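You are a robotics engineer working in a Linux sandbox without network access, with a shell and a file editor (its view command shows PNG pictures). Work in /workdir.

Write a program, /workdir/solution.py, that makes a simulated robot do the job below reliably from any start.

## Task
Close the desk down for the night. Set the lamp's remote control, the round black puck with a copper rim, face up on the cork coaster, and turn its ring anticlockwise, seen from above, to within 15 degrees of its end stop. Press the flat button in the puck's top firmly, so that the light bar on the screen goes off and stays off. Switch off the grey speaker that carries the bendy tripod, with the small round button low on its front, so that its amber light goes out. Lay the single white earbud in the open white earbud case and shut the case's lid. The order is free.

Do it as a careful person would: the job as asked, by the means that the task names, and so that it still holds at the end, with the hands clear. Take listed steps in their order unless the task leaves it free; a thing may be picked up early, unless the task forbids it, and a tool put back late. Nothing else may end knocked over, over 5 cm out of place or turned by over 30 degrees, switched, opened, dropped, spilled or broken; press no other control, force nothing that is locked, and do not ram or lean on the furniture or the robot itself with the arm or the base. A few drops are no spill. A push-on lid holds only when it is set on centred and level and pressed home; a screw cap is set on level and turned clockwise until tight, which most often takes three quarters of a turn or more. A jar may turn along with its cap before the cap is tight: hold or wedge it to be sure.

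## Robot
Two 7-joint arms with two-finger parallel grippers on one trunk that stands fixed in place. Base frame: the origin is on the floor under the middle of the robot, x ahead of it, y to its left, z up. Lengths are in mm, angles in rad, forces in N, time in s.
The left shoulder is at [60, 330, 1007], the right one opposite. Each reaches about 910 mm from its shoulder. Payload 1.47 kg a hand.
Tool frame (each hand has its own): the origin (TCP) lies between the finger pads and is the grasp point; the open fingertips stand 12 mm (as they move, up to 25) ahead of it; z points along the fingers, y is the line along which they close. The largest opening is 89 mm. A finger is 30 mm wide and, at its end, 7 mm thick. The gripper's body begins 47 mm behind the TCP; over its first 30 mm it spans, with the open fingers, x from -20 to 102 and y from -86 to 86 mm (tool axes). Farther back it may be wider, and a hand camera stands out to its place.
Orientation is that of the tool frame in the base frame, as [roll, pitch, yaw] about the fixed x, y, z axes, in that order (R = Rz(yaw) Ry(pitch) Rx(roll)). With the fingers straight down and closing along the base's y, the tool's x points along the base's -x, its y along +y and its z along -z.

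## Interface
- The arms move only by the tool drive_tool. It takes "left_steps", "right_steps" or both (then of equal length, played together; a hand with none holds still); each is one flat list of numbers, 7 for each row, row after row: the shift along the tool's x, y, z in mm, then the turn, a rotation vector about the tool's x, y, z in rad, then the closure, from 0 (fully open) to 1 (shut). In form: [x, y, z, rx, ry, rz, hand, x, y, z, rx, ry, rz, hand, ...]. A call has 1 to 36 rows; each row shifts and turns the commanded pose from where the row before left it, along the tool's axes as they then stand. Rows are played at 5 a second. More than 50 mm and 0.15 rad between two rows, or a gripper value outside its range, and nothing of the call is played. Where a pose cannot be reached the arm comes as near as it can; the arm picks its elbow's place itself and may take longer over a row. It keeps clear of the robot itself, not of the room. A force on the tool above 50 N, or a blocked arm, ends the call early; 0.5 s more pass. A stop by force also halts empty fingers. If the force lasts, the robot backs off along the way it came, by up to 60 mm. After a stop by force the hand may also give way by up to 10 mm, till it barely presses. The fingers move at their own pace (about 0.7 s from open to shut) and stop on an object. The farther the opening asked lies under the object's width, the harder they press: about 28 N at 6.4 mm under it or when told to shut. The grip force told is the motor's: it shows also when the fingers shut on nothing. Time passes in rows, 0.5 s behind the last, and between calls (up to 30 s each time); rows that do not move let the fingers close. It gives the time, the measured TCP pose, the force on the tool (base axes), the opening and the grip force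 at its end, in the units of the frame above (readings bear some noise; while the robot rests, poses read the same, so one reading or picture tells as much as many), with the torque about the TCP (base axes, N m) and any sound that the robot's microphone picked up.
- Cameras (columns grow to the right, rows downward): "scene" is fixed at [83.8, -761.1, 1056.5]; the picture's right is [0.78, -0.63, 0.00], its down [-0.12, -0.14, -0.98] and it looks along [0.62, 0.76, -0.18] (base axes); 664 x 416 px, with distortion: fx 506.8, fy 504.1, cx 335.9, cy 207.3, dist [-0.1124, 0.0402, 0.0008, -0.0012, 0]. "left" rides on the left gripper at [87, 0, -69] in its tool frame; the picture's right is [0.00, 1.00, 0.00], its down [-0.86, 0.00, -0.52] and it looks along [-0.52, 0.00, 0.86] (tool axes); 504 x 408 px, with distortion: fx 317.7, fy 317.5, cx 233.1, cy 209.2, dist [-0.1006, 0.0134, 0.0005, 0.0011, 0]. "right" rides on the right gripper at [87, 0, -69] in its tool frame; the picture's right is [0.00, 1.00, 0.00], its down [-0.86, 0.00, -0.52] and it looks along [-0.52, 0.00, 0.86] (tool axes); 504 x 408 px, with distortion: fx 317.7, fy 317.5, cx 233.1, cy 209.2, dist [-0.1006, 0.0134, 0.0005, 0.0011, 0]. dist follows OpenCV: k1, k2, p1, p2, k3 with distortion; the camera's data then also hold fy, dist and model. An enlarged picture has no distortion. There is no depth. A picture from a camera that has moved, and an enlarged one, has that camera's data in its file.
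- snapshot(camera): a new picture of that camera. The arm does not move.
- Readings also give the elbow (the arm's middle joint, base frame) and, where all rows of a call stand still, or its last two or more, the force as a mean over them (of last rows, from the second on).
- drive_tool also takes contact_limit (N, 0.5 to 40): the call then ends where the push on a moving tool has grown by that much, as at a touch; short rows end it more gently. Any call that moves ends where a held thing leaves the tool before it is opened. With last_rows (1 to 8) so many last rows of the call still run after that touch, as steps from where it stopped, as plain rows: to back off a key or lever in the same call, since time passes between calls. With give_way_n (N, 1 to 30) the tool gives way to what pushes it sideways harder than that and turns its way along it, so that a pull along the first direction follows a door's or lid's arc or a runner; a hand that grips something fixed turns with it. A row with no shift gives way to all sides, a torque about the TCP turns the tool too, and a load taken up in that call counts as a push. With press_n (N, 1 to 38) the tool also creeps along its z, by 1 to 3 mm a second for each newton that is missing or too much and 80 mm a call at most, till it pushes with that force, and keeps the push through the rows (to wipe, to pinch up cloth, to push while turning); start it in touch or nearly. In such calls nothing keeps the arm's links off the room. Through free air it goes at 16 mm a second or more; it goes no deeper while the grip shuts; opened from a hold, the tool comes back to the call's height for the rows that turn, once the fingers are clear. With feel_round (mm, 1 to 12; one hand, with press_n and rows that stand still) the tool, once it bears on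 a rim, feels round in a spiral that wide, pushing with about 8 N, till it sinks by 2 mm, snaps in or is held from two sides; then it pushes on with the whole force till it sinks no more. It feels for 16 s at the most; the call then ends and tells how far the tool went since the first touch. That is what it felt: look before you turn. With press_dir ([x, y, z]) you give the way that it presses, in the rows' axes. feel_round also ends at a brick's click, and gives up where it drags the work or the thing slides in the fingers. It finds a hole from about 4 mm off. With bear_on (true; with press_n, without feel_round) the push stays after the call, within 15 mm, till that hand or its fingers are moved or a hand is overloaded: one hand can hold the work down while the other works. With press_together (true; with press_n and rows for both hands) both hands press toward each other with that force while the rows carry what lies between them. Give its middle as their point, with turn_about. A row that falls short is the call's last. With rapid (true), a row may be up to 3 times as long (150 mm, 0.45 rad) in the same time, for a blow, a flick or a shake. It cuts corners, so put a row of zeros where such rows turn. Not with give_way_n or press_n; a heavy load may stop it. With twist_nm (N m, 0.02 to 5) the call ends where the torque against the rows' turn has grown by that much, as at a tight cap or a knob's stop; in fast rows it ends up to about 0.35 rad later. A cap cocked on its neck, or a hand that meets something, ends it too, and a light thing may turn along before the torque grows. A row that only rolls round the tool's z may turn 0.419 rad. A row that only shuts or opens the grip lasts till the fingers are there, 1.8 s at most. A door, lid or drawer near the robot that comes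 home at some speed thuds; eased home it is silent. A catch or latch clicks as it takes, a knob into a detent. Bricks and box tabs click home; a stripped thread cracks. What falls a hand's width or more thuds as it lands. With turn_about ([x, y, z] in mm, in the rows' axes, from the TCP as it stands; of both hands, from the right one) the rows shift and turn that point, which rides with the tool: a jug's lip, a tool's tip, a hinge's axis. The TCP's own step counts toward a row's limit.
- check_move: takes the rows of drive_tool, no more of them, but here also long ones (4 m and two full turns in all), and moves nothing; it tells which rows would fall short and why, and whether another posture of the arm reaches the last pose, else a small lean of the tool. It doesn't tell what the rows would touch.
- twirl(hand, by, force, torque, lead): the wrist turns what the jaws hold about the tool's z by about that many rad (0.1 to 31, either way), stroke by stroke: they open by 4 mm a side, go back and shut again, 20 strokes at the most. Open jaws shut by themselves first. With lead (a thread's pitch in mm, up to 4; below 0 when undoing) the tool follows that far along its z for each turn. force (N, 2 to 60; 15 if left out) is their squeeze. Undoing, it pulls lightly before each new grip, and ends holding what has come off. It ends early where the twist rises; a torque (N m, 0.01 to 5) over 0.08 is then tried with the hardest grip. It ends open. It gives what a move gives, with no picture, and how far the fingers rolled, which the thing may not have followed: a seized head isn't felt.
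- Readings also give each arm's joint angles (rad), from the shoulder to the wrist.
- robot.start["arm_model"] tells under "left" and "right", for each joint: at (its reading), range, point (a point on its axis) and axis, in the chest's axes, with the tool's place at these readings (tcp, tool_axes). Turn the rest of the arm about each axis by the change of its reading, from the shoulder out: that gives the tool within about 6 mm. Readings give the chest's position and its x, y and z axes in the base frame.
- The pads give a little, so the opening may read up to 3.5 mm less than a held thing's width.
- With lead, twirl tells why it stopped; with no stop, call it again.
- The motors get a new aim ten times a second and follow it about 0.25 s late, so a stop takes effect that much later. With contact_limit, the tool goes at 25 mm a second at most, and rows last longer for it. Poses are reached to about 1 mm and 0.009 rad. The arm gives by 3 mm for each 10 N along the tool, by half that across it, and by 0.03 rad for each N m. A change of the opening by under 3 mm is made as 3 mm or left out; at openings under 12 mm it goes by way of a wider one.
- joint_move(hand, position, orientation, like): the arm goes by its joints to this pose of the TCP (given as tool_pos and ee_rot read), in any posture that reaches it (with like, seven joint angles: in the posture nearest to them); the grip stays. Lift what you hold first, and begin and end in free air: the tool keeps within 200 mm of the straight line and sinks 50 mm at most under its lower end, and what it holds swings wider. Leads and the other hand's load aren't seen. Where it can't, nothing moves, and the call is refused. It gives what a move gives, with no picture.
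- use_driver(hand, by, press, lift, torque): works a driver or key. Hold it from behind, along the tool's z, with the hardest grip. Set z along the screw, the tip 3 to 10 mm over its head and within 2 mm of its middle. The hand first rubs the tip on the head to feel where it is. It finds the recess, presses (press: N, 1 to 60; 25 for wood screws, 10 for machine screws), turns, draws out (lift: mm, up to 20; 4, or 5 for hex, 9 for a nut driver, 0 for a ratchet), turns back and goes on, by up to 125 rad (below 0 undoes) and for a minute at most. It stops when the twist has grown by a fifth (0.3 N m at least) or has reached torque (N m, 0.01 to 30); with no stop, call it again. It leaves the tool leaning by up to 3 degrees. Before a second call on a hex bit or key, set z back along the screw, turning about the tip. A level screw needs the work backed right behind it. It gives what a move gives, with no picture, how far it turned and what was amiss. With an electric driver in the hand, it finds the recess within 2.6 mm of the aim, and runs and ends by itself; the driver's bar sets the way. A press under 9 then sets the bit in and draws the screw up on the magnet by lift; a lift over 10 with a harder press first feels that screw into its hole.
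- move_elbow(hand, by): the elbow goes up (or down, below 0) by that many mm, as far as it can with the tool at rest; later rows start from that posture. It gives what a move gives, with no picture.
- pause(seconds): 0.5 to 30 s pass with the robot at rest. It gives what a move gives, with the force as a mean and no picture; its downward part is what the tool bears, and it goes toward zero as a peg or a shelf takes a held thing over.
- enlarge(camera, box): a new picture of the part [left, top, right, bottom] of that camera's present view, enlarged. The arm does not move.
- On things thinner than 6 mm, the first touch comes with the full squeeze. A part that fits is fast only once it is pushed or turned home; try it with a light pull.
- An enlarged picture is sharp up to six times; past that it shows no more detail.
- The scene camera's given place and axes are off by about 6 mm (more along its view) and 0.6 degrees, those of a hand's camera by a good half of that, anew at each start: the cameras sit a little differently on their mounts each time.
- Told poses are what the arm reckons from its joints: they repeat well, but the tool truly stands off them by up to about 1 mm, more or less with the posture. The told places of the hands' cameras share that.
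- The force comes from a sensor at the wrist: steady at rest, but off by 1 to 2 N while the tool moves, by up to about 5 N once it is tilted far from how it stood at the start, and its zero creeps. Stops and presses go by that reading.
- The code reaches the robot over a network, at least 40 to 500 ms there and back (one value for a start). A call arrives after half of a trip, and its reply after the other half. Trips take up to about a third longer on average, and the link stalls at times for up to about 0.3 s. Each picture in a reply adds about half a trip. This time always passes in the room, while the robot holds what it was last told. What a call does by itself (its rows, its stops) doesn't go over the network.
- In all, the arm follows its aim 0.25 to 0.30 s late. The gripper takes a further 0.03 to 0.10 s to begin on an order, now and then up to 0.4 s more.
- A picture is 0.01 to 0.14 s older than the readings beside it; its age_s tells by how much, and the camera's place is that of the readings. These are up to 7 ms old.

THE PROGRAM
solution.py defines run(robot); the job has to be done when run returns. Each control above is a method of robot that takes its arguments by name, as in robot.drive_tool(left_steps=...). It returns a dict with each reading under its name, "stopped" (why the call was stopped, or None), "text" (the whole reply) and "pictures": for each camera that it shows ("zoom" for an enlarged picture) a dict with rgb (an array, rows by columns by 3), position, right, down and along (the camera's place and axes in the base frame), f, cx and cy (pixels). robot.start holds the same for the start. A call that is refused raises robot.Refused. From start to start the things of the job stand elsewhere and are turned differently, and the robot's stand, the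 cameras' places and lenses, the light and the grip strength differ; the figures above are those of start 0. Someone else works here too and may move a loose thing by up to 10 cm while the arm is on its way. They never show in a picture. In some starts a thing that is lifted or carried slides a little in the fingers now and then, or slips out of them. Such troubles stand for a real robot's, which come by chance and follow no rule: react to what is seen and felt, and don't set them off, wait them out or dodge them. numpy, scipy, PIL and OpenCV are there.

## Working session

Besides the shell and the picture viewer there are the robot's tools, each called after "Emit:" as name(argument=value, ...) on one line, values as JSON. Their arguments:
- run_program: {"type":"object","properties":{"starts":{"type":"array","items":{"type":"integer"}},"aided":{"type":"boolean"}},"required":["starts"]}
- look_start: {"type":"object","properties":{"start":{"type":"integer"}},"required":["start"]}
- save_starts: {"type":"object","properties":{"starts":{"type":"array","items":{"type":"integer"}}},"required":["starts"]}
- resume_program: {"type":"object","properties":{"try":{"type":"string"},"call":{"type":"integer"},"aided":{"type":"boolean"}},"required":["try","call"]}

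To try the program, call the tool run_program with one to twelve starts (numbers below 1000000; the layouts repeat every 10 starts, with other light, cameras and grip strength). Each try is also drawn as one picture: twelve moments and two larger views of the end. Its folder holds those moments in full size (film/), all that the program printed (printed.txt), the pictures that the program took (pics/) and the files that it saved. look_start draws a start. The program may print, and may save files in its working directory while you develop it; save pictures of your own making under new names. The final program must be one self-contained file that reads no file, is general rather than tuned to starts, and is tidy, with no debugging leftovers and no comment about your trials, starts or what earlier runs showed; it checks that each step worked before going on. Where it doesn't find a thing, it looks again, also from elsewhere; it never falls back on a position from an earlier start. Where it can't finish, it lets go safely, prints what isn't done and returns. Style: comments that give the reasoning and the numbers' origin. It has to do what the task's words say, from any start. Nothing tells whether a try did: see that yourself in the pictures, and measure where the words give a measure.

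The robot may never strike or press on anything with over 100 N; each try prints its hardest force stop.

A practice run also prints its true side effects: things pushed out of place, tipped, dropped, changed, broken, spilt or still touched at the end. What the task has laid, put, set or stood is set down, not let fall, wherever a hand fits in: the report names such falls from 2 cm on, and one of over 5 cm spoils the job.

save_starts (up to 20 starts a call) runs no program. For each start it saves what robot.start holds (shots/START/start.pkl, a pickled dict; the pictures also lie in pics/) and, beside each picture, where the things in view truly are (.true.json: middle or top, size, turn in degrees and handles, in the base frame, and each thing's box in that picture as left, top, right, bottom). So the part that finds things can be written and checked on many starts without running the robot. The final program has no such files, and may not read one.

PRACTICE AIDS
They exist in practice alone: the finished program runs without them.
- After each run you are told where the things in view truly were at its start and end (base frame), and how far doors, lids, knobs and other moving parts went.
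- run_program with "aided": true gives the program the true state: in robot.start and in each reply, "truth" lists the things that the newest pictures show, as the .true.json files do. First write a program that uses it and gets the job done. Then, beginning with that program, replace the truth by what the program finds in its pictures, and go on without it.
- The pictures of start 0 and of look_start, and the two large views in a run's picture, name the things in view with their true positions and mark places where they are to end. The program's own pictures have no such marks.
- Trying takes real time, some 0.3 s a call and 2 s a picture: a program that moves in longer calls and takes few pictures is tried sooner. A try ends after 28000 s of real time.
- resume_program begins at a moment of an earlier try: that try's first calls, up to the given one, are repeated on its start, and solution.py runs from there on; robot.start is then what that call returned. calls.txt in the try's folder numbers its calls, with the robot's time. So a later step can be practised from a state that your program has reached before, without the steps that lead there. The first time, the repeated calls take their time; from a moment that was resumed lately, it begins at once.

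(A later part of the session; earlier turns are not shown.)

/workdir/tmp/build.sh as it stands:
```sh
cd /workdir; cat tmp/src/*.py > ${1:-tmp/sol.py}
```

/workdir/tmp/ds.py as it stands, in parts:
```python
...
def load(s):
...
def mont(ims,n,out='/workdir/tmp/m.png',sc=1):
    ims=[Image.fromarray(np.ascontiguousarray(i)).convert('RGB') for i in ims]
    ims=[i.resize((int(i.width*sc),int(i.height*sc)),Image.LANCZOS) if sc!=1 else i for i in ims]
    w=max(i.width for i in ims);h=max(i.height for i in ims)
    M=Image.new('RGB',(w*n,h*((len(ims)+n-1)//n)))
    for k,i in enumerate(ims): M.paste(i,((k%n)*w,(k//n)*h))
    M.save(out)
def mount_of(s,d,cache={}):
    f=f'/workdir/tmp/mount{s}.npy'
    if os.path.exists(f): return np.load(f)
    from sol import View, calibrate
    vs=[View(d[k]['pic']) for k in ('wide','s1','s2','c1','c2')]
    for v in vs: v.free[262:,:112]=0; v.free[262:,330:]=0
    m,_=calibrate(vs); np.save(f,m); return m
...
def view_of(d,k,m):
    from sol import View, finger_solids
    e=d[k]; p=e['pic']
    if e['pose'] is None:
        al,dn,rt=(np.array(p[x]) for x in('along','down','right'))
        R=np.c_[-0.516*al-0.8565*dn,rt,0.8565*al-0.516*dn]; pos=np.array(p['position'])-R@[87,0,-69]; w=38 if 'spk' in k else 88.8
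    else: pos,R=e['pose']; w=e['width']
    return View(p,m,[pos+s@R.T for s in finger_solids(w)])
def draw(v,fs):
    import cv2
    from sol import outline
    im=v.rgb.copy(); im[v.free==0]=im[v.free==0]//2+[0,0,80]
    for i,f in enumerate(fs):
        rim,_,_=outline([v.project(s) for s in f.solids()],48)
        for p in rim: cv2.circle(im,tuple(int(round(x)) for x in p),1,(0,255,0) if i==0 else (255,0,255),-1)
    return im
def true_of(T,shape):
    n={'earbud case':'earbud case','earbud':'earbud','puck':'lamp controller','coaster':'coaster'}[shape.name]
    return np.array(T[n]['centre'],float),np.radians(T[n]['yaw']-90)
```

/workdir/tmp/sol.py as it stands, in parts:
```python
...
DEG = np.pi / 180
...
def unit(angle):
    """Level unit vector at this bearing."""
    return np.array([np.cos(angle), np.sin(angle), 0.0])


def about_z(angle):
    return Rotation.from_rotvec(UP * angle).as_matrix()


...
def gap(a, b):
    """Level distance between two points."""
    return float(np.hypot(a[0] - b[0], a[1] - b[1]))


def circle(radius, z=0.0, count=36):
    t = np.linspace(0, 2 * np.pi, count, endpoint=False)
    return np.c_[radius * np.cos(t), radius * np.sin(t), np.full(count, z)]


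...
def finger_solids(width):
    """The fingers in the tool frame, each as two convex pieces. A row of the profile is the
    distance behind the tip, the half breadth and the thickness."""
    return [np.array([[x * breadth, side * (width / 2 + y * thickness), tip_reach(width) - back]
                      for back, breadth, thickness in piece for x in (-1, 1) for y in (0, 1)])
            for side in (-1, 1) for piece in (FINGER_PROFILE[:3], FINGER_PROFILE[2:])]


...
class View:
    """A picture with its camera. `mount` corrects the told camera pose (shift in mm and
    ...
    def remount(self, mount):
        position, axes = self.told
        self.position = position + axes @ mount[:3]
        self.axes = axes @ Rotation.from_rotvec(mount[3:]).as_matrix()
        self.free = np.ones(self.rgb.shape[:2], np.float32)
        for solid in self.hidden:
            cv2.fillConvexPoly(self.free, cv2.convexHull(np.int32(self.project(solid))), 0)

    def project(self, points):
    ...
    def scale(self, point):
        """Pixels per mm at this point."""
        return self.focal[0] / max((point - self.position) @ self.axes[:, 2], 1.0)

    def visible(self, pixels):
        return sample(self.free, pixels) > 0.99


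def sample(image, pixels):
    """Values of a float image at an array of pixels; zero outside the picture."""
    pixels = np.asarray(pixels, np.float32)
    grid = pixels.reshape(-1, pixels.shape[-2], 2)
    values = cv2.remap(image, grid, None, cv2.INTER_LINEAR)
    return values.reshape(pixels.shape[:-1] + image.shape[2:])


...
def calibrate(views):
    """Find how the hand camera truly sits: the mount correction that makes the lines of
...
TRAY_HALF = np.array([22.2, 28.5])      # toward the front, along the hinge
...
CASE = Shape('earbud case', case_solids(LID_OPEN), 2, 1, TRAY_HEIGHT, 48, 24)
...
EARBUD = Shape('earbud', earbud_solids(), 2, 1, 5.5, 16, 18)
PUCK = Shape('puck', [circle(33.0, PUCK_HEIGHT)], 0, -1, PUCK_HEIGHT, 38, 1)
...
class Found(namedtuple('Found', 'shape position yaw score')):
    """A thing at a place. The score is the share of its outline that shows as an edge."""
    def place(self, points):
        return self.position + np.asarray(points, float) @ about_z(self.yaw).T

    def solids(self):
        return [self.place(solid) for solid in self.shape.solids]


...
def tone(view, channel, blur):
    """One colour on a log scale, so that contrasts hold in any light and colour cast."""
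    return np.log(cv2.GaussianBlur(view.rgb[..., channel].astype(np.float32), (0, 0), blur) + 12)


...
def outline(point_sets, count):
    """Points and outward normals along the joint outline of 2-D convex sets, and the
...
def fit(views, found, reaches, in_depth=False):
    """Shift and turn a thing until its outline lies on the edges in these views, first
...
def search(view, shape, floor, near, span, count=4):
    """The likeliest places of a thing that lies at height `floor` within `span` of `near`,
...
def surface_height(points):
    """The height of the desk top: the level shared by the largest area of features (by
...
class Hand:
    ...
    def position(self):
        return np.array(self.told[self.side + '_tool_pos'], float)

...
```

```bash
cd /workdir; cat tmp/verify.py; cat tmp/ds.py; cat tmp/ed.py; ls runs | tail -15; ls runs/015_start34 runs/015_start34/pics; grep -v '^$' runs/015_start34/printed.txt
```

```text
import sys,glob,json,os,numpy as np
from PIL import Image, ImageDraw
# one column per try: earbud in tray, speaker after the press, ring after the turn, bar before / after
cols=[]
for d in sys.argv[1:]:
    Z=[]
    for f in sorted(glob.glob(d+'/pics/*_zoom.png')):
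        j=json.load(open(f[:-4]+'.json')); Z.append((f,j))
    spk=[i for i,(f,j) in enumerate(Z) if j['along'][2]>-0.9]
    L=sorted(glob.glob(d+'/pics/*_left.png'))
    def im(f,box=None,size=(180,146)):
        i=Image.open(f).convert('RGB'); return (i.crop(box) if box else i).resize(size,Image.LANCZOS)
    def bar(f): return Image.open(f).convert('RGB').crop((370,40,504,340)).rotate(90,expand=True).resize((180,80),Image.LANCZOS)
    a=spk[0]
    cols.append((d.split('start')[-1],[im(Z[a-2][0],(100,70,404,316)),im(Z[a-1][0],(60,50,444,360)),im(Z[spk[-1]][0],(40,80,440,404)),im(Z[-1][0],(60,50,444,360)),bar(L[-2]),bar(L[-1])]))
M=Image.new('RGB',(180*len(cols),146*4+160))
for k,(n,c) in enumerate(cols):
    y=0
    for i in c: M.paste(i,(180*k,y)); y+=i.height
    ImageDraw.Draw(M).text((180*k+3,3),n,fill=(0,255,0))
M.save('/workdir/tmp/m.png')
import pickle, json, glob, os, numpy as np
from PIL import Image
def load(s):
    f=f'/workdir/runs/013_start{s}/data.pkl'
    if os.path.exists(f): return pickle.load(open(f,'rb'))
    names=['lamp','wide','s1','s2','c1','c2','coaster_top','coaster_top_z','puck_top','puck_top_z','bud_top','bud_top_z','case_top','case_top_z','spk','spk_z','spk2','spk2_z','case_h','case_h_z','bud_h','bud_h_z']
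    fs=[f for f in sorted(glob.glob(f'/workdir/runs/013_start{s}/pics/*.png')) if not os.path.basename(f).startswith('000')]
    tr={}
    for j in glob.glob(f'/workdir/shots/{s%10}/pics/*.true.json')+glob.glob(f'/workdir/shots/{s%10+10}/pics/*.true.json'):
        t=json.load(open(j)); t=t.get('things',t) if isinstance(t,dict) else t
        for x in t: tr[x['name']]=x
    out={}
    for n,f in zip(names,fs):
        p=json.load(open(f[:-4]+'.json')); p['rgb']=np.array(Image.open(f).convert('RGB'))
        out[n]=dict(pic=p,truth=tr,pose=None,width=None)
    return out
def mont(ims,n,out='/workdir/tmp/m.png',sc=1):
    ims=[Image.fromarray(np.ascontiguousarray(i)).convert('RGB') for i in ims]
    ims=[i.resize((int(i.width*sc),int(i.height*sc)),Image.LANCZOS) if sc!=1 else i for i in ims]
    w=max(i.width for i in ims);h=max(i.height for i in ims)
    M=Image.new('RGB',(w*n,h*((len(ims)+n-1)//n)))
    for k,i in enumerate(ims): M.paste(i,((k%n)*w,(k//n)*h))
    M.save(out)
def mount_of(s,d,cache={}):
    f=f'/workdir/tmp/mount{s}.npy'
    if os.path.exists(f): return np.load(f)
    from sol import View, calibrate
    vs=[View(d[k]['pic']) for k in ('wide','s1','s2','c1','c2')]
    for v in vs: v.free[262:,:112]=0; v.free[262:,330:]=0
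    m,_=calibrate(vs); np.save(f,m); return m
def rect(v,o,ex,ey,hx,hy,res,grid=10):
    import cv2
    from sol import sample
    a=np.arange(-hx,hx+1e-6,res); b=np.arange(hy,-hy-1e-6,-res)
    P=o+a[None,:,None]*ex+b[:,None,None]*ey
    im=sample(v.rgb.astype(np.float32),v.project(P)).astype(np.uint8).copy()
    if grid:
        for g in np.arange(-300,300,grid):
            for h in np.arange(-300,300,grid):
                x=int(round((g+hx)/res)); y=int(round((hy-h)/res))
                if 0<=x<im.shape[1] and 0<=y<im.shape[0]: cv2.circle(im,(x,y),2 if g==0 or h==0 else 1,(0,255,0) if g or h else (255,0,255),-1)
    return im
def view_of(d,k,m):
    from sol import View, finger_solids
    e=d[k]; p=e['pic']
    if e['pose'] is None:
        al,dn,rt=(np.array(p[x]) for x in('along','down','right'))
        R=np.c_[-0.516*al-0.8565*dn,rt,0.8565*al-0.516*dn]; pos=np.array(p['position'])-R@[87,0,-69]; w=38 if 'spk' in k else 88.8
    else: pos,R=e['pose']; w=e['width']
    return View(p,m,[pos+s@R.T for s in finger_solids(w)])
def draw(v,fs):
    import cv2
    from sol import outline
    im=v.rgb.copy(); im[v.free==0]=im[v.free==0]//2+[0,0,80]
    for i,f in enumerate(fs):
        rim,_,_=outline([v.project(s) for s in f.solids()],48)
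        for p in rim: cv2.circle(im,tuple(int(round(x)) for x in p),1,(0,255,0) if i==0 else (255,0,255),-1)
    return im
def true_of(T,shape):
    n={'earbud case':'earbud case','earbud':'earbud','puck':'lamp controller','coaster':'coaster'}[shape.name]
    return np.array(T[n]['centre'],float),np.radians(T[n]['yaw']-90)
def edit(name,*pairs):
    p='/workdir/tmp/src/'+name; s=open(p).read()
    for a,b in pairs:
        assert s.count(a)==1,(s.count(a),a)
        s=s.replace(a,b)
    open(p,'w').write(s)
013_start25
013_start26
013_start27
013_start28
013_start29
014_start30
015_start31
015_start32
015_start33
015_start34
015_start35
015_start36
015_start37
015_start38
015_start39
runs/015_start34:
calls.txt
film
film.png
pics
printed.txt
solution.py

runs/015_start34/pics:
000_left.json
000_left.png
000_right.json
000_right.png
000_scene.json
000_scene.png
005_right.json
005_right.png
008_right.json
008_right.png
010_right.json
010_right.png
014_right.json
014_right.png
018_right.json
018_right.png
022_right.json
022_right.png
025_right.json
025_right.png
027_right.json
027_right.png
031_right.json
031_right.png
032_zoom.json
032_zoom.png
034_right.json
034_right.png
035_zoom.json
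035_zoom.png
040_right.json
040_right.png
050_right.json
050_right.png
055_right.json
055_right.png
056_zoom.json
056_zoom.png
072_right.json
072_right.png
073_zoom.json
073_zoom.png
079_right.json
079_right.png
090_right.json
090_right.png
091_zoom.json
091_zoom.png
096_right.json
096_right.png
097_zoom.json
097_zoom.png
115_right.json
115_right.png
116_zoom.json
116_zoom.png
122_right.json
122_right.png
123_zoom.json
123_zoom.png
125_right.json
125_right.png
126_zoom.json
126_zoom.png
129_right.json
129_right.png
147_right.json
147_right.png
148_zoom.json
148_zoom.png
149_right.json
149_right.png
150_zoom.json
150_zoom.png
151_right.json
151_right.png
152_zoom.json
152_zoom.png
155_right.json
155_right.png
167_right.json
167_right.png
168_zoom.json
168_zoom.png
169_right.json
169_right.png
170_zoom.json
170_zoom.png
174_left.json
174_left.png
180_left.json
180_left.png
survey [ 2.72  1.17 -4.13  0.   -0.    0.  ] 762.01 [speaker [ 863.8 -416.8  920.9] -17 s=0.95] [earbud case [ 693.1 -406.9  762.9] 157 s=0.98] [earbud [ 730.7 -263.   762.9] -27 s=0.98] [coaster [670.7 -30.8 762.9] 0 s=0.94] [puck [ 636.5 -161.   762.9] 0 s=0.87]
inspect [earbud case [ 695.  -407.9  759. ] 157 s=0.99]
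in tray [earbud [ 683.3 -381.9  762. ] 13 s=0.35] False [33.75 29.98]
inspect [earbud [ 730.6 -263.1  762. ] -29 s=0.99]
still there [earbud [ 729.9 -262.3  762. ] -30 s=0.99] 1.1
pinch touch [0.87 0.23 1.28]
pinch 13.9 [0.87 0.23 2.28]
route [ 729.5  -261.7   808.66] [ 703.86 -384.5   808.66] [ 694.29 -407.6   808.66] 150.78 156.7 -2.3
carried 13.9 None
still there [earbud case [ 692.5 -409.3  759. ] 159 s=0.34] 2.83
inspect [earbud case [ 695.6 -407.8  759. ] 157 s=0.99]
set down [ 695.  -407.2  793.3] 13.9 True
inspect [earbud case [ 695.4 -407.7  759. ] 157 s=0.99]
in tray [earbud [ 696.6 -408.2  762. ] -24 s=0.62] True [15.62  7.38]
still there [earbud case [ 694.3 -408.   759. ] 155 s=0.95] 1.14
lid True 24.2
inspect [shut case [ 696.3 -407.9  759. ] 157 s=0.97]
speaker [speaker [ 867.3 -417.9  919.3] -16 s=0.91] True
braced [-4.21  3.17 -0.55]
pressed 4 True [-1.8, 0.0, 0.0]
speaker [speaker [ 868.9 -415.9  918. ] -15 s=0.91] False
inspect [puck [ 636.6 -160.9  762. ] 0 s=0.98]
inspect [coaster [669.9 -31.4 762. ] 0 s=0.96]
still there [puck [ 636.3 -160.8  762. ] 0 s=0.94] 0.25
ring 72.8 [-0.26 -0.8   0.17]
carried 72.8 None
set down [670.1 -31.7 804.7] 72.8 True
inspect [puck [669.9 -32.4 768. ] 0 s=0.97]
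inspect [coaster [669.4 -31.1 762. ] 0 s=0.91]
inspect [puck [669.8 -32.4 768. ] 0 s=0.97]
ring travel 150.74
still there [puck [669.9 -31.9 768. ] 0 s=0.96] 0.49
ring 72.4 [-0.03  0.01  0.27]
inspect [puck [670.3 -31.5 768. ] 0 s=0.98]
ring travel 0.45
inspect [puck [670.4 -31.5 768. ] 0 s=0.98]
button True [ 1.48  0.4  -1.21] [-0.2, 0.2, 0.8]
streak 117.39
The desk is closed down.
```

```bash
cd /workdir/tmp; sh build.sh; cat > t7.py <<'E'
import re,glob,json,numpy as np
from PIL import Image
from ds import mont
ims=[]
for s in range(31,40):
    d=f'/workdir/runs/015_start{s}'
    calls=open(d+'/calls.txt').read().splitlines()
    Z=sorted(glob.glob(d+'/pics/*_zoom.png')); R=sorted(glob.glob(d+'/pics/*_right.png'))
    n2=int(Z[1].split('/')[-1][:3])
    nxt=[r for r in R if int(r.split('/')[-1][:3])>n2]
    ims.append(np.array(Image.open(nxt[1]).convert('RGB')))
mont(ims,3,sc=0.8)
E
python3 t7.py; sed -n 36,60p ../runs/015_start34/calls.txt | cut -c1-200; grep -h "still there \[earbud case" ../runs/015_start3*/printed.txt
```

```text
36 57.4 s drive_tool
37 58.7 s drive_tool
38 65.0 s drive_tool
39 66.0 s drive_tool
40 66.2 s snapshot
41 67.9 s drive_tool
42 70.3 s joint_move
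43 71.3 s drive_tool
44 71.5 s snapshot
45 72.4 s enlarge
46 74.8 s joint_move
47 76.0 s drive_tool
48 76.9 s drive_tool
49 78.2 s drive_tool
50 81.5 s drive_tool
51 82.5 s drive_tool
52 83.7 s drive_tool
53 85.3 s drive_tool
54 86.7 s drive_tool
55 88.8 s joint_move
56 89.8 s drive_tool
57 91.3 s drive_tool
58 91.5 s snapshot
59 92.4 s enlarge
60 95.0 s joint_move
still there [earbud case [ 689.2 -372.5  759.1] 140 s=0.64] 1.79
still there [earbud case [ 689.4 -373.3  759.1] 138 s=0.95] 1.29
still there [earbud case [ 711.2 -352.4  760. ] 65 s=0.75] 1.4
still there [earbud case [ 709.9 -348.9  760. ] 62 s=0.79] 1.75
still there [earbud case [ 566.9 -330.3  759.3] 12 s=0.70] 1.97
still there [earbud case [ 568.6 -330.7  759.3] 10 s=0.97] 0.89
still there [earbud case [ 692.5 -409.3  759. ] 159 s=0.34] 2.83
still there [earbud case [ 694.3 -408.   759. ] 155 s=0.95] 1.14
still there [earbud case [ 575.  -334.5  760.4] 168 s=0.28] 3.28
still there [earbud case [ 574.9 -336.1  760.4] 176 s=0.10] 3.86
still there [earbud case [ 691.3 -369.1  759.2] 27 s=0.70] 2.08
still there [earbud case [ 692.7 -368.   759.2] 25 s=0.84] 0.56
still there [earbud case [ 534.4 -263.5  759.1] -140 s=0.59] 1.38
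still there [earbud case [ 532.4 -266.9  759.1] -139 s=0.39] 2.19
still there [earbud case [ 593.7 -296.4  759.5] 115 s=0.25] 7.22
still there [earbud case [ 592.8 -303.1  759.5] 123 s=0.82] 0.46
still there [earbud case [ 600.7 -299.6  759.9] 104 s=0.46] 2.11
still there [earbud case [ 600.2 -300.8  759.9] 102 s=0.69] 1.7
```

View /workdir/tmp/m.png

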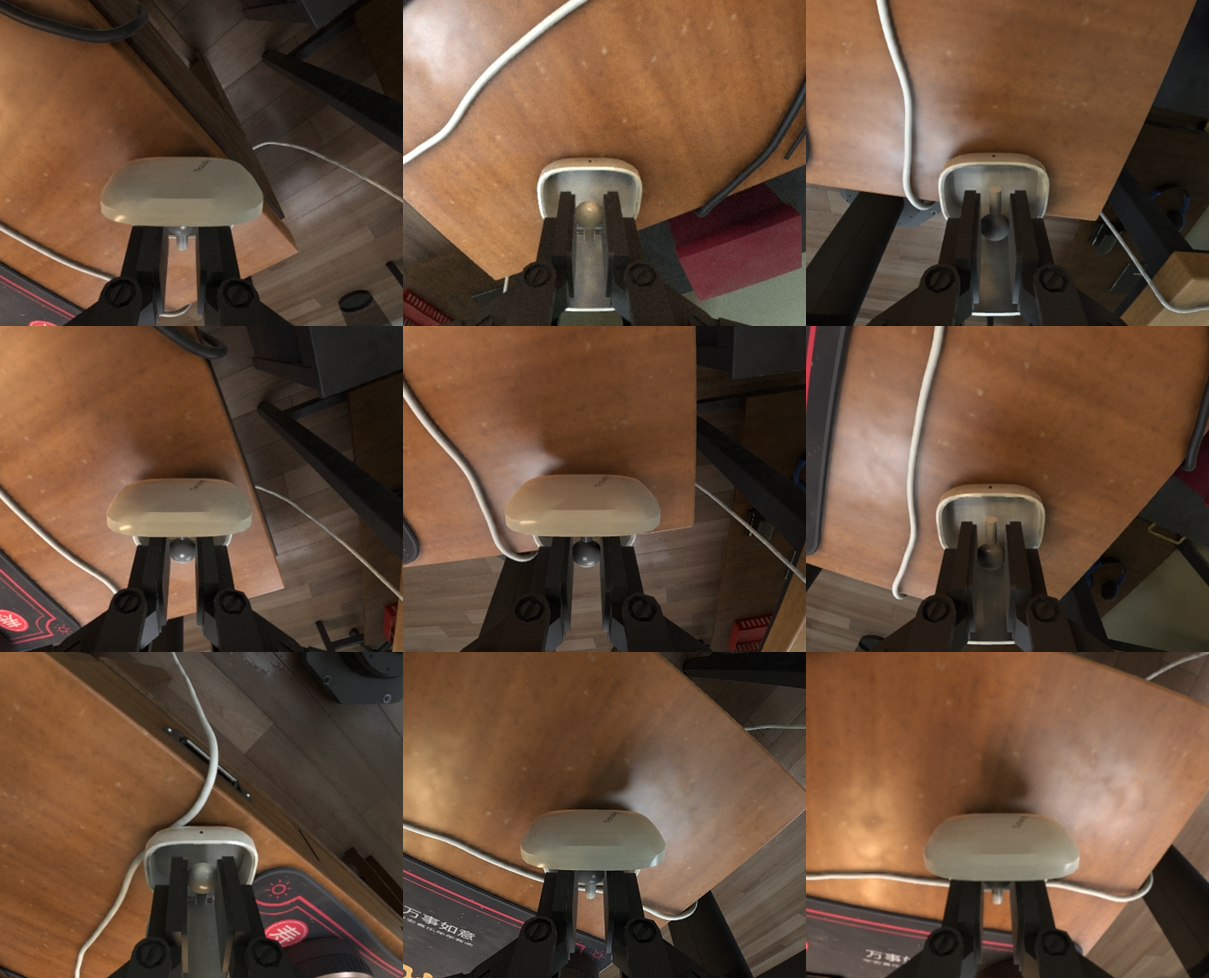

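```bash
cd /workdir/tmp; cat > rp.py <<'E'
"""offline replay helpers for debug runs"""
import re,glob,json,os,numpy as np
from PIL import Image
import sol
from sol import *
def pic(f):
    p=json.load(open(f[:-4]+'.json')); p['rgb']=np.array(Image.open(f).convert('RGB')); return p
def pose_of(p):
    al,dn,rt=(np.array(p[x]) for x in('along','down','right'))
    R=np.c_[-0.516*al-0.8565*dn,rt,0.8565*al-0.516*dn]; return np.array(p['position'])-R@[87,0,-69],R
def view(f,m,w=88.8):
    p=pic(f)
    if 'zoom' in f: return View(p,m)
    pos,R=pose_of(p)
    return View(p,m,[pos+s@R.T for s in finger_solids(w)])
def num(f): return int(os.path.basename(f)[:3])
def rights(d): return [f for f in sorted(glob.glob(d+'/pics/*_right.png')) if num(f)>0]
def zooms(d): return sorted(glob.glob(d+'/pics/*_zoom.png'))
def mount(d):
    f='/workdir/tmp/mnt_'+os.path.basename(d)+'.npy'
    if os.path.exists(f): return np.load(f)
    m,_=calibrate([view(f,np.zeros(6)) for f in rights(d)[:8]]); np.save(f,m); return m
def founds(d,prefix,shape):
    out=[]
    for l in open(d+'/printed.txt'):
        k=re.match(re.escape(prefix)+r' \['+shape.name+r' \[([^\]]*)\] (-?\d+) s=(\S+)\]',l)
        if k: out.append(Found(shape,np.array(k[1].split(),float),float(k[2])*DEG,float(k[3])))
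    return out
E
cat > t8.py <<'E'
from rp import *
from ds import mont,draw
def tone2(view,ch,blur):
    im=np.log(cv2.GaussianBlur(view.rgb.astype(np.float32),(0,0),blur)+12)
    return im@np.float32(W) if ch==2 else im[...,ch]
sol.tone=tone2
ims=[]
for s in range(31,40):
    d=f'/workdir/runs/015_start{s}'; m=mount(d); Z=zooms(d); R=rights(d)
    cases=founds(d,'inspect',CASE)
    low=[r for r in R if num(r)>num(Z[1])][1]
    zs=[z for z in Z if pic(z)['along'][2]>-0.9][0]
    lid=[r for r in R if num(r)<num(zs)][-3]
    if pose_of(pic(lid))[1][2,2]>-0.99: lid=[r for r in R if num(r)<num(zs) and pose_of(pic(r))[1][2,2]<-0.99][-1]
    row=[]
    for f,w,c in ((low,13.9,cases[0]),(lid,0,cases[-1])):
        v=view(f,m,w)
        for W in ((0,0,1),(-0.7,0,1.4),(-1.2,0,1.8)):
            g=fit([v],c,(2.5,1.5))
            rng=np.random.default_rng(0)
            fake=max((lambda h,c2:h.score*(gap(h.position,c2.position)<6))(fit([v],c2,(2.5,1.5)),c2) for c2 in [c._replace(position=c.position+r*unit(a)) for r in (15,30,60) for a in np.arange(6)*1.05])
            row.append(f'{g.score:.2f}/{gap(g.position,c.position):.1f}/{fake:.2f}')
        row.append('|')
        if w==0: ims.append(draw(v,[g]))
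    print(s,*row)
mont(ims,3,sc=0.7)
E
python3 t8.py
```

```text
31 0.64/1.8/0.25 0.73/1.8/0.27 0.79/1.8/0.28 | 0.95/1.3/0.34 0.95/1.2/0.36 0.95/1.1/0.38 |
32 0.75/1.5/0.32 0.77/1.5/0.35 0.78/1.6/0.11 | 0.79/1.6/0.31 0.82/1.6/0.36 0.86/1.7/0.42 |
33 0.71/2.1/0.21 0.65/2.1/0.22 0.72/2.1/0.20 | 0.97/0.9/0.31 0.92/0.9/0.19 0.89/1.1/0.22 |
34 0.38/3.6/0.24 0.41/2.5/0.23 0.48/2.8/0.24 | 0.95/1.1/0.47 0.96/1.1/0.35 0.97/1.0/0.43 |
35 0.29/1.7/0.26 0.27/2.3/0.25 0.27/2.4/0.27 | 0.11/5.8/0.17 0.06/3.6/0.17 0.07/4.0/0.19 |
36 0.74/2.1/0.27 0.73/1.9/0.31 0.79/2.2/0.31 | 0.84/0.4/0.25 0.84/0.4/0.23 0.85/0.4/0.24 |
37 0.59/1.3/0.38 0.62/1.3/0.34 0.66/1.3/0.32 | 0.38/2.7/0.09 0.39/2.4/0.11 0.43/2.4/0.17 |
38 0.25/7.2/0.23 0.36/8.7/0.39 0.41/7.4/0.41 | 0.83/0.7/0.22 0.85/0.8/0.24 0.88/0.8/0.26 |
39 0.46/2.1/0.29 0.55/2.2/0.23 0.58/2.1/0.32 | 0.69/1.8/0.29 0.71/1.8/0.30 0.74/1.8/0.30 |
```

View /workdir/tmp/m.png

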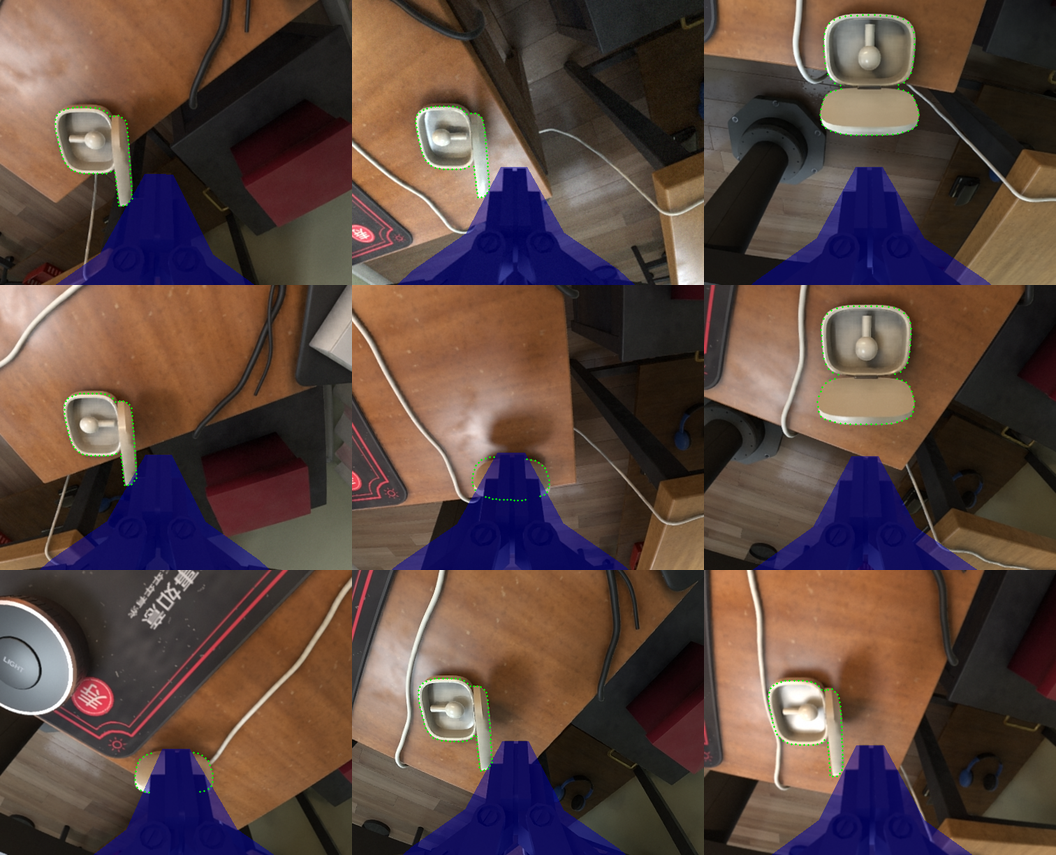

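```bash
cd /workdir/tmp; cat > t8.py <<'E'
from rp import *
from ds import mont,draw
ims=[]
for s in (34,35,38,39,37,33):
    d=f'/workdir/runs/015_start{s}'; m=mount(d); Z=zooms(d); R=rights(d)
    cases=founds(d,'inspect',CASE)
    low=[r for r in R if num(r)>num(Z[1])][1]
    v=view(low,m,13.9); c=cases[0]
    im=draw(v,[c,fit([v],c,(2.5,1.5))])
    ims.append(im[160:,100:380])
mont(ims,3,sc=1.5)
E
python3 t8.py
```

```text
(no output)
```

View /workdir/tmp/m.png

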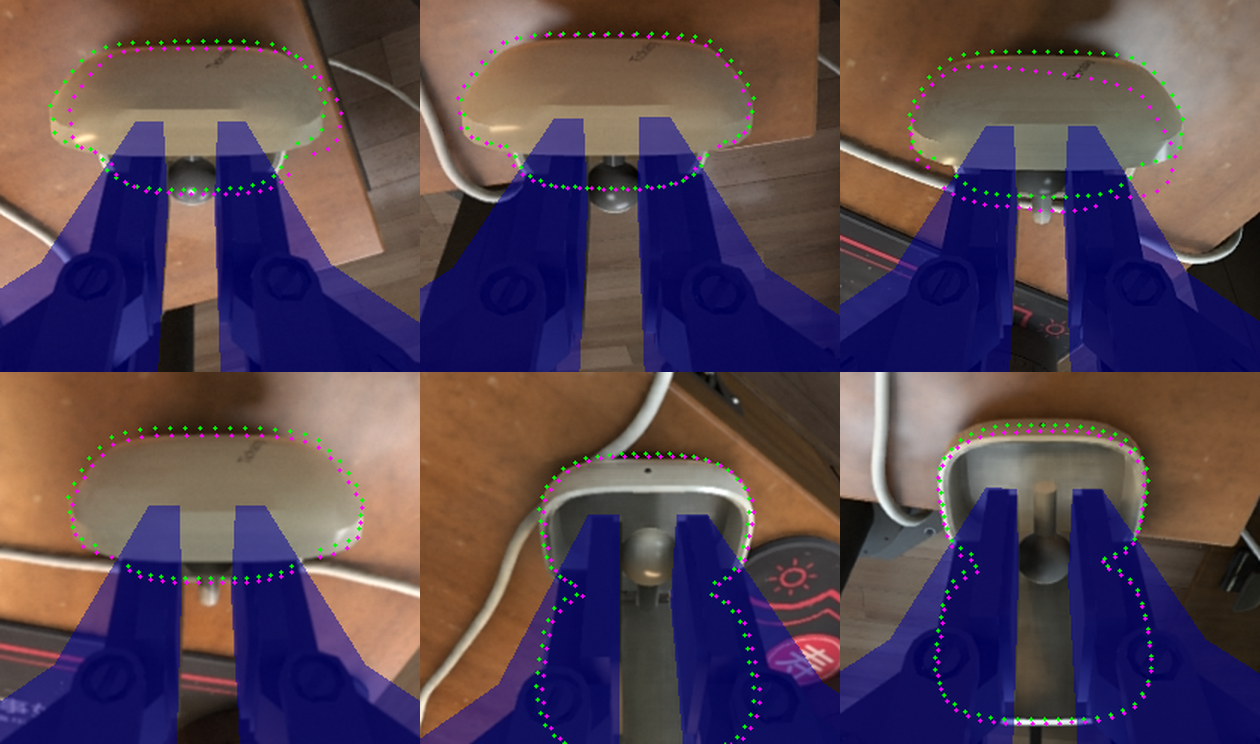

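```bash
cd /workdir/tmp; cat > t8.py <<'E'
from rp import *
def presence(v,found,k,reach=2.0):
    s=reach*v.scale(found.position)
    ims=np.dstack([tone(v,c,0.4*s) for c in range(3)])
    best=0
    for d in [np.zeros(3),*circle(1.5,count=6),*circle(3,count=8)]:
        rim,normals,_=outline([v.project(x+d) for x in found.solids()],48)
        across=np.stack([rim-normals*s,rim+normals*s]); seen=v.visible(across).all(0)
        a,b=sample(ims,across)
        votes=np.tanh((np.linalg.norm(a-b,axis=1)/k)**2)[seen]
        best=max(best,votes.sum()/max(len(votes),20))
    return best
for s in range(31,40):
    d=f'/workdir/runs/015_start{s}'; m=mount(d); Z=zooms(d); R=rights(d)
    cases=founds(d,'inspect',CASE)
    low=[r for r in R if num(r)>num(Z[1])][1]
    v=view(low,m,13.9); c=cases[0]; row=[]
    for k in (0.15,0.22,0.3):
        fake=[presence(v,c._replace(position=c.position+r*unit(a)),k) for r in (15,30,60,90) for a in np.arange(6)*1.05]
        row.append(f'{presence(v,c,k):.2f} fake max {max(fake):.2f} p75 {np.percentile(fake,75):.2f} |')
    print(s,*row)
E
python3 t8.py
```

```text
31 0.95 fake max 0.79 p75 0.63 | 0.89 fake max 0.70 p75 0.52 | 0.82 fake max 0.61 p75 0.42 |
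32 1.00 fake max 0.82 p75 0.54 | 1.00 fake max 0.76 p75 0.43 | 1.00 fake max 0.71 p75 0.34 |
33 1.00 fake max 0.89 p75 0.74 | 1.00 fake max 0.79 p75 0.65 | 1.00 fake max 0.69 p75 0.57 |
34 0.90 fake max 0.74 p75 0.58 | 0.83 fake max 0.66 p75 0.50 | 0.77 fake max 0.58 p75 0.41 |
35 0.97 fake max 0.73 p75 0.63 | 0.93 fake max 0.66 p75 0.51 | 0.89 fake max 0.62 p75 0.43 |
36 1.00 fake max 0.86 p75 0.66 | 1.00 fake max 0.79 p75 0.56 | 1.00 fake max 0.73 p75 0.49 |
37 1.00 fake max 1.00 p75 0.72 | 0.99 fake max 0.98 p75 0.63 | 0.95 fake max 0.95 p75 0.55 |
38 0.99 fake max 0.71 p75 0.47 | 0.94 fake max 0.64 p75 0.41 | 0.86 fake max 0.59 p75 0.36 |
39 0.98 fake max 0.63 p75 0.53 | 0.93 fake max 0.55 p75 0.47 | 0.85 fake max 0.49 p75 0.41 |
```

```bash
cd /workdir/tmp; cat > t8.py <<'E'
from rp import *
def presence(v,found,k,reach=2.0):
    s=reach*v.scale(found.position)
    ims=np.dstack([tone(v,c,0.4*s) for c in range(3)])
    best=0
    for d in [np.zeros(3),*circle(1.5,count=6),*circle(3,count=8)]:
        rim,normals,_=outline([v.project(x+d) for x in found.solids()],48)
        across=np.stack([rim-normals*s,rim+normals*s]); seen=v.visible(across).all(0)
        a,b=sample(ims,across)
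        votes=np.tanh((np.linalg.norm(a-b,axis=1)/k)**2)[seen]
        best=max(best,votes.sum()/max(len(votes),20))
    return best
for s in range(31,40):
    d=f'/workdir/runs/015_start{s}'; m=mount(d); Z=zooms(d); R=rights(d); row=[]
    bud=founds(d,'inspect',EARBUD)[0]; puck=founds(d,'inspect',PUCK)[0]
    zs=[z for z in Z if pic(z)['along'][2]>-0.9][-1]
    up=[r for r in R if num(r)>num(zs) and pose_of(pic(r))[1][2,2]<-0.99][0]
    for f,w,c in (([r for r in R if num(r)>num(Z[1])][0],30,bud),(up,88.8,puck)):
        v=view(f,m,w); k=0.22
        fake=[presence(v,c._replace(position=c.position+r*unit(a)),k) for r in (15,30,60,90) for a in np.arange(6)*1.05]
        row.append(f'{presence(v,c,k):.2f} fake max {max(fake):.2f} p75 {np.percentile(fake,75):.2f} |')
    print(s,*row)
E
python3 t8.py
```

```text
31 1.00 fake max 0.92 p75 0.65 | 1.00 fake max 0.65 p75 0.53 |
32 1.00 fake max 0.90 p75 0.76 | 1.00 fake max 0.62 p75 0.55 |
33 1.00 fake max 0.87 p75 0.76 | 1.00 fake max 0.66 p75 0.54 |
34 1.00 fake max 0.86 p75 0.69 | 1.00 fake max 0.62 p75 0.55 |
35 1.00 fake max 0.88 p75 0.69 | 1.00 fake max 0.64 p75 0.55 |
36 1.00 fake max 0.79 p75 0.62 | 1.00 fake max 0.66 p75 0.51 |
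37 1.00 fake max 0.83 p75 0.72 | 1.00 fake max 0.62 p75 0.52 |
38 1.00 fake max 0.92 p75 0.66 | 1.00 fake max 0.65 p75 0.54 |
39 1.00 fake max 0.87 p75 0.64 | 1.00 fake max 0.67 p75 0.51 |
```

```bash
cd /workdir/tmp; cat > t8.py <<'E'
from rp import *
def tone2(view,ch,blur):
    im=np.log(cv2.GaussianBlur(view.rgb.astype(np.float32),(0,0),blur)+12)
    return im@np.float32(W) if ch==2 else im[...,ch]
sol.tone=tone2
for s in range(31,40):
    d=f'/workdir/runs/015_start{s}'; m=mount(d); Z=zooms(d); R=rights(d)
    cases=founds(d,'inspect',CASE)
    low=[r for r in R if num(r)>num(Z[1])][1]
    row=[]
    v=view(low,m,13.9); c=cases[0]
    for W in ((-2.5,3,0),(-4,4.5,0),(-4,5,0),(-3,5.5,-2),(-3,7,-3)):
            g=fit([v],c,(2.5,1.5))
            fake=max((lambda h,c2:h.score*(gap(h.position,c2.position)<6))(fit([v],c2,(2.5,1.5)),c2) for c2 in [c._replace(position=c.position+r*unit(a)) for r in (15,30,60) for a in np.arange(6)*1.05])
            row.append(f'{g.score:.2f}/{gap(g.position,c.position):.1f}/{fake:.2f}')
    print(s,*row)
E
python3 t8.py
```

```text
31 0.82/1.8/0.30 0.90/1.8/0.31 0.91/2.0/0.35 0.77/1.7/0.27 0.78/1.7/0.25
32 0.74/2.1/0.14 0.80/2.2/0.38 0.84/1.9/0.38 0.62/1.8/0.20 0.64/1.7/0.28
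33 0.71/2.2/0.22 0.79/2.2/0.24 0.80/2.1/0.33 0.65/2.2/0.24 0.73/2.0/0.33
34 0.57/2.0/0.24 0.68/2.5/0.35 0.67/2.8/0.31 0.63/1.6/0.23 0.69/1.6/0.25
35 0.44/3.0/0.33 0.39/1.9/0.32 0.42/2.1/0.33 0.47/1.7/0.20 0.55/1.5/0.22
36 0.76/1.9/0.32 0.83/2.1/0.35 0.87/1.7/0.33 0.70/2.2/0.26 0.76/2.1/0.26
37 0.64/1.3/0.34 0.68/1.4/0.35 0.70/0.9/0.38 0.56/1.4/0.33 0.55/1.5/0.40
38 0.47/2.4/0.39 0.57/2.8/0.41 0.52/7.0/0.37 0.48/1.5/0.27 0.48/1.5/0.27
39 0.66/2.3/0.29 0.73/2.3/0.33 0.73/2.3/0.33 0.64/2.1/0.28 0.62/2.1/0.27
```

```bash
cd /workdir/tmp; cat > t9.py <<'E'
from rp import *
from ds import mont,draw,load,mount_of,view_of,true_of
G=0.4
sol.edge_vote=lambda a,b: np.tanh((a-b)/G)
items=[]
for s in range(31,40):
    d=f'/workdir/runs/015_start{s}'; m=mount(d); Z=zooms(d)
    cases=founds(d,'inspect',CASE)
    a=[i for i,z in enumerate(Z) if pic(z)['along'][2]>-0.9][0]
    full=Z[a-2]
    items+=[(f'{s} empty',view(Z[0],m),cases[0]),(f'{s} full',view(full,m),cases[-1])]
for s in range(20,30):
    d=load(s); m=mount_of(s,d); v=view_of(d,'case_top_z',m); v.free[:]=1
    p,y=true_of(d['case_top_z']['truth'],CASE)
    c=max(search(v,CASE,760,p,10),key=lambda f:f.score)
    items.append((f'{s} empty',v,fit([v],c,(2,.8))))
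items.sort(key=lambda t:t[0].split()[1])
ims=[]
for n,v,c in items:
    row=[]
    for G in (0.4,0.2,0.1):
        best=0
        for span in (9,):
          for b in search(v,EARBUD,c.position[2]+3,c.position,span,2):
            b=fit([v],b,(0.8,))
            local=(np.vstack(b.solids())-c.position)@about_z(c.yaw)
            ins=np.all(np.abs(local[:,:2])<TRAY_HALF-1.5)
            if ins: best=max(best,b.score)
        row.append(f'{best:.2f}')
    # plain texture measure over the tray floor
    g=np.arange(-14,14.1,0.5); h=np.arange(-20,20.1,0.5)
    P=c.place(np.dstack([*np.meshgrid(g,h),np.full((len(h),len(g)),7.0)]))
    patch=sample(tone(v,1,0.7*v.scale(c.position)),v.project(P))
    top=cv2.morphologyEx(patch,cv2.MORPH_BLACKHAT,cv2.getStructuringElement(cv2.MORPH_ELLIPSE,(15,15)))
    print(n,f'{c.score:.2f}',*row,f'{np.percentile(top,95):.3f}')
    ims.append(np.array(Image.fromarray(v.rgb[70:330,110:390]).resize((140,130))))
mont(ims,10)
E
python3 t9.py
```

```text
31 empty 0.99 0.19 0.33 0.47 0.143
32 empty 0.98 0.19 0.33 0.46 0.106
33 empty 0.94 0.19 0.32 0.48 0.085
34 empty 0.99 0.17 0.30 0.44 0.127
35 empty 0.98 0.21 0.35 0.49 0.124
36 empty 0.95 0.17 0.29 0.42 0.099
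37 empty 0.95 0.21 0.36 0.52 0.096
38 empty 0.99 0.22 0.37 0.49 0.124
39 empty 0.98 0.22 0.36 0.37 0.111
20 empty 0.99 0.21 0.34 0.43 0.104
21 empty 0.99 0.19 0.33 0.46 0.140
22 empty 0.97 0.20 0.33 0.43 0.101
23 empty 0.96 0.18 0.31 0.46 0.079
24 empty 0.99 0.16 0.29 0.43 0.111
25 empty 0.97 0.20 0.33 0.47 0.113
26 empty 0.95 0.17 0.28 0.38 0.093
27 empty 0.96 0.23 0.37 0.51 0.096
28 empty 0.98 0.22 0.36 0.48 0.123
29 empty 0.98 0.22 0.36 0.46 0.106
31 full 0.99 0.55 0.78 0.93 0.146
32 full 0.98 0.61 0.86 0.98 0.258
33 full 0.93 0.65 0.88 0.98 0.181
34 full 0.99 0.63 0.85 0.97 0.203
35 full 0.98 0.62 0.87 0.98 0.214
36 full 0.95 0.63 0.88 0.99 0.237
37 full 0.93 0.63 0.86 0.97 0.257
38 full 0.99 0.58 0.79 0.92 0.172
39 full 0.98 0.54 0.77 0.93 0.185
```

View /workdir/tmp/m.png

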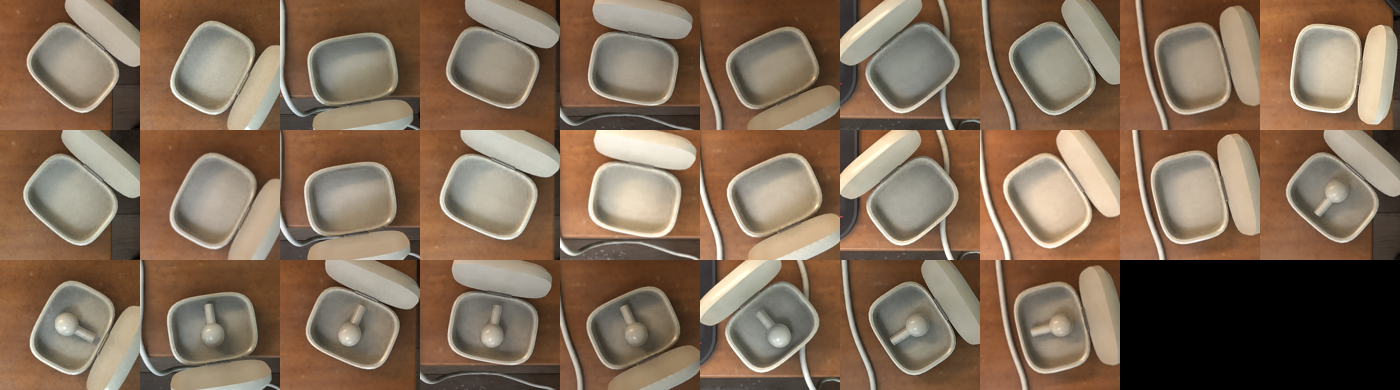

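```bash
cd /workdir/tmp; cat > t10.py <<'E'
from rp import *
from ds import mont
ims=[]
for s in (37,39,34):
    d=f'/workdir/runs/015_start{s}'; R=rights(d)
    vs=[view(f,np.zeros(6)) for f in R[:8]]
    m,P=calibrate(vs); z=surface_height(P)
    for v in vs: v.remount(m)
    xs=np.arange(1000,400,-1.5); ys=np.arange(250,-520,-1.5)
    X,Y=np.meshgrid(xs,ys,indexing='ij'); G=np.dstack([X,Y,np.full_like(X,z)])
    im=np.zeros(X.shape+(3,),np.uint8)
    for v in (vs[0],vs[2],vs[1],vs[5],vs[6],vs[7]):
        px=v.project(G); ok=v.visible(px); im[ok]=sample(v.rgb.astype(np.float32),px)[ok]
    on=P[np.abs(P[:,2]-z+1.5)<4]
    for p in on: cv2.circle(im,(int((250-p[1])/1.5),int((1000-p[0])/1.5)),1,(0,255,0),-1)
    h=cv2.convexHull(np.int32(np.c_[(250-on[:,1])/1.5,(1000-on[:,0])/1.5])); cv2.polylines(im,[h],True,(255,255,0))
    ims.append(im)
mont(ims,3,sc=0.9)
E
python3 t10.py
```

```text
(no output)
```

View /workdir/tmp/m.png

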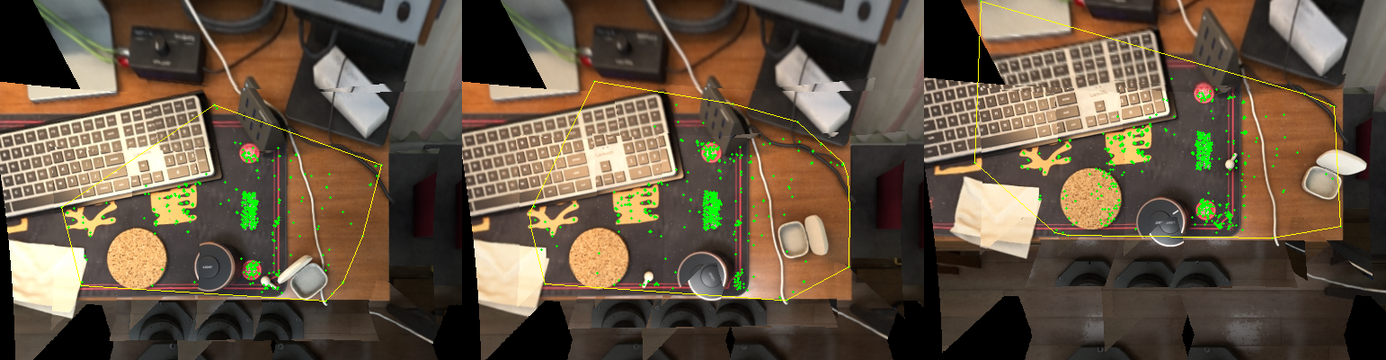

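```bash
cd /workdir; ls shots; python3 - <<'E'
import json,glob
tr={}
for j in glob.glob('shots/7/pics/*.true.json'):
    t=json.load(open(j)); t=t.get('things',t) if isinstance(t,dict) else t
    for x in t: tr[x['name']]=x
for n,x in tr.items(): print(n,{k:v for k,v in x.items() if k in('centre','top','size','yaw')})
E
cd tmp; python3 - <<'E'
from rp import *
from ds import mont
d='/workdir/runs/015_start37'; R=rights(d)
mont([pic(R[0])['rgb'],pic(R[3])['rgb'],pic(R[4])['rgb']],3,sc=0.9)
E
```

```text
0
1
10
11
12
13
14
15
16
17
18
19
2
3
4
5
6
7
8
9
lamp controller {'centre': [560.0, -120.0, 771.0], 'size': [73.0, 73.0, 16.0], 'yaw': -90.0}
coaster {'centre': [570.0, 20.0, 766.0], 'size': [100.0, 100.0, 6.0], 'yaw': -90.0}
brightness ring {'centre': [560.0, -120.0, 787.0]}
lamp button {'centre': [560.0, -120.0, 794.0]}
bench speaker power button {'centre': [770.0, -368.0, 920.0]}
earbud {'centre': [530.0, -199.0, 768.0], 'size': [14.0, 29.0, 11.0], 'yaw': -37.0}
earbud case {'centre': [535.0, -265.0, 770.0], 'size': [55.0, 43.0, 14.0], 'yaw': -50.0}
earbud case lid {'centre': [560.0, -243.0, 795.0]}
charging cable {'centre': [550.0, -394.0, 714.0]}
```

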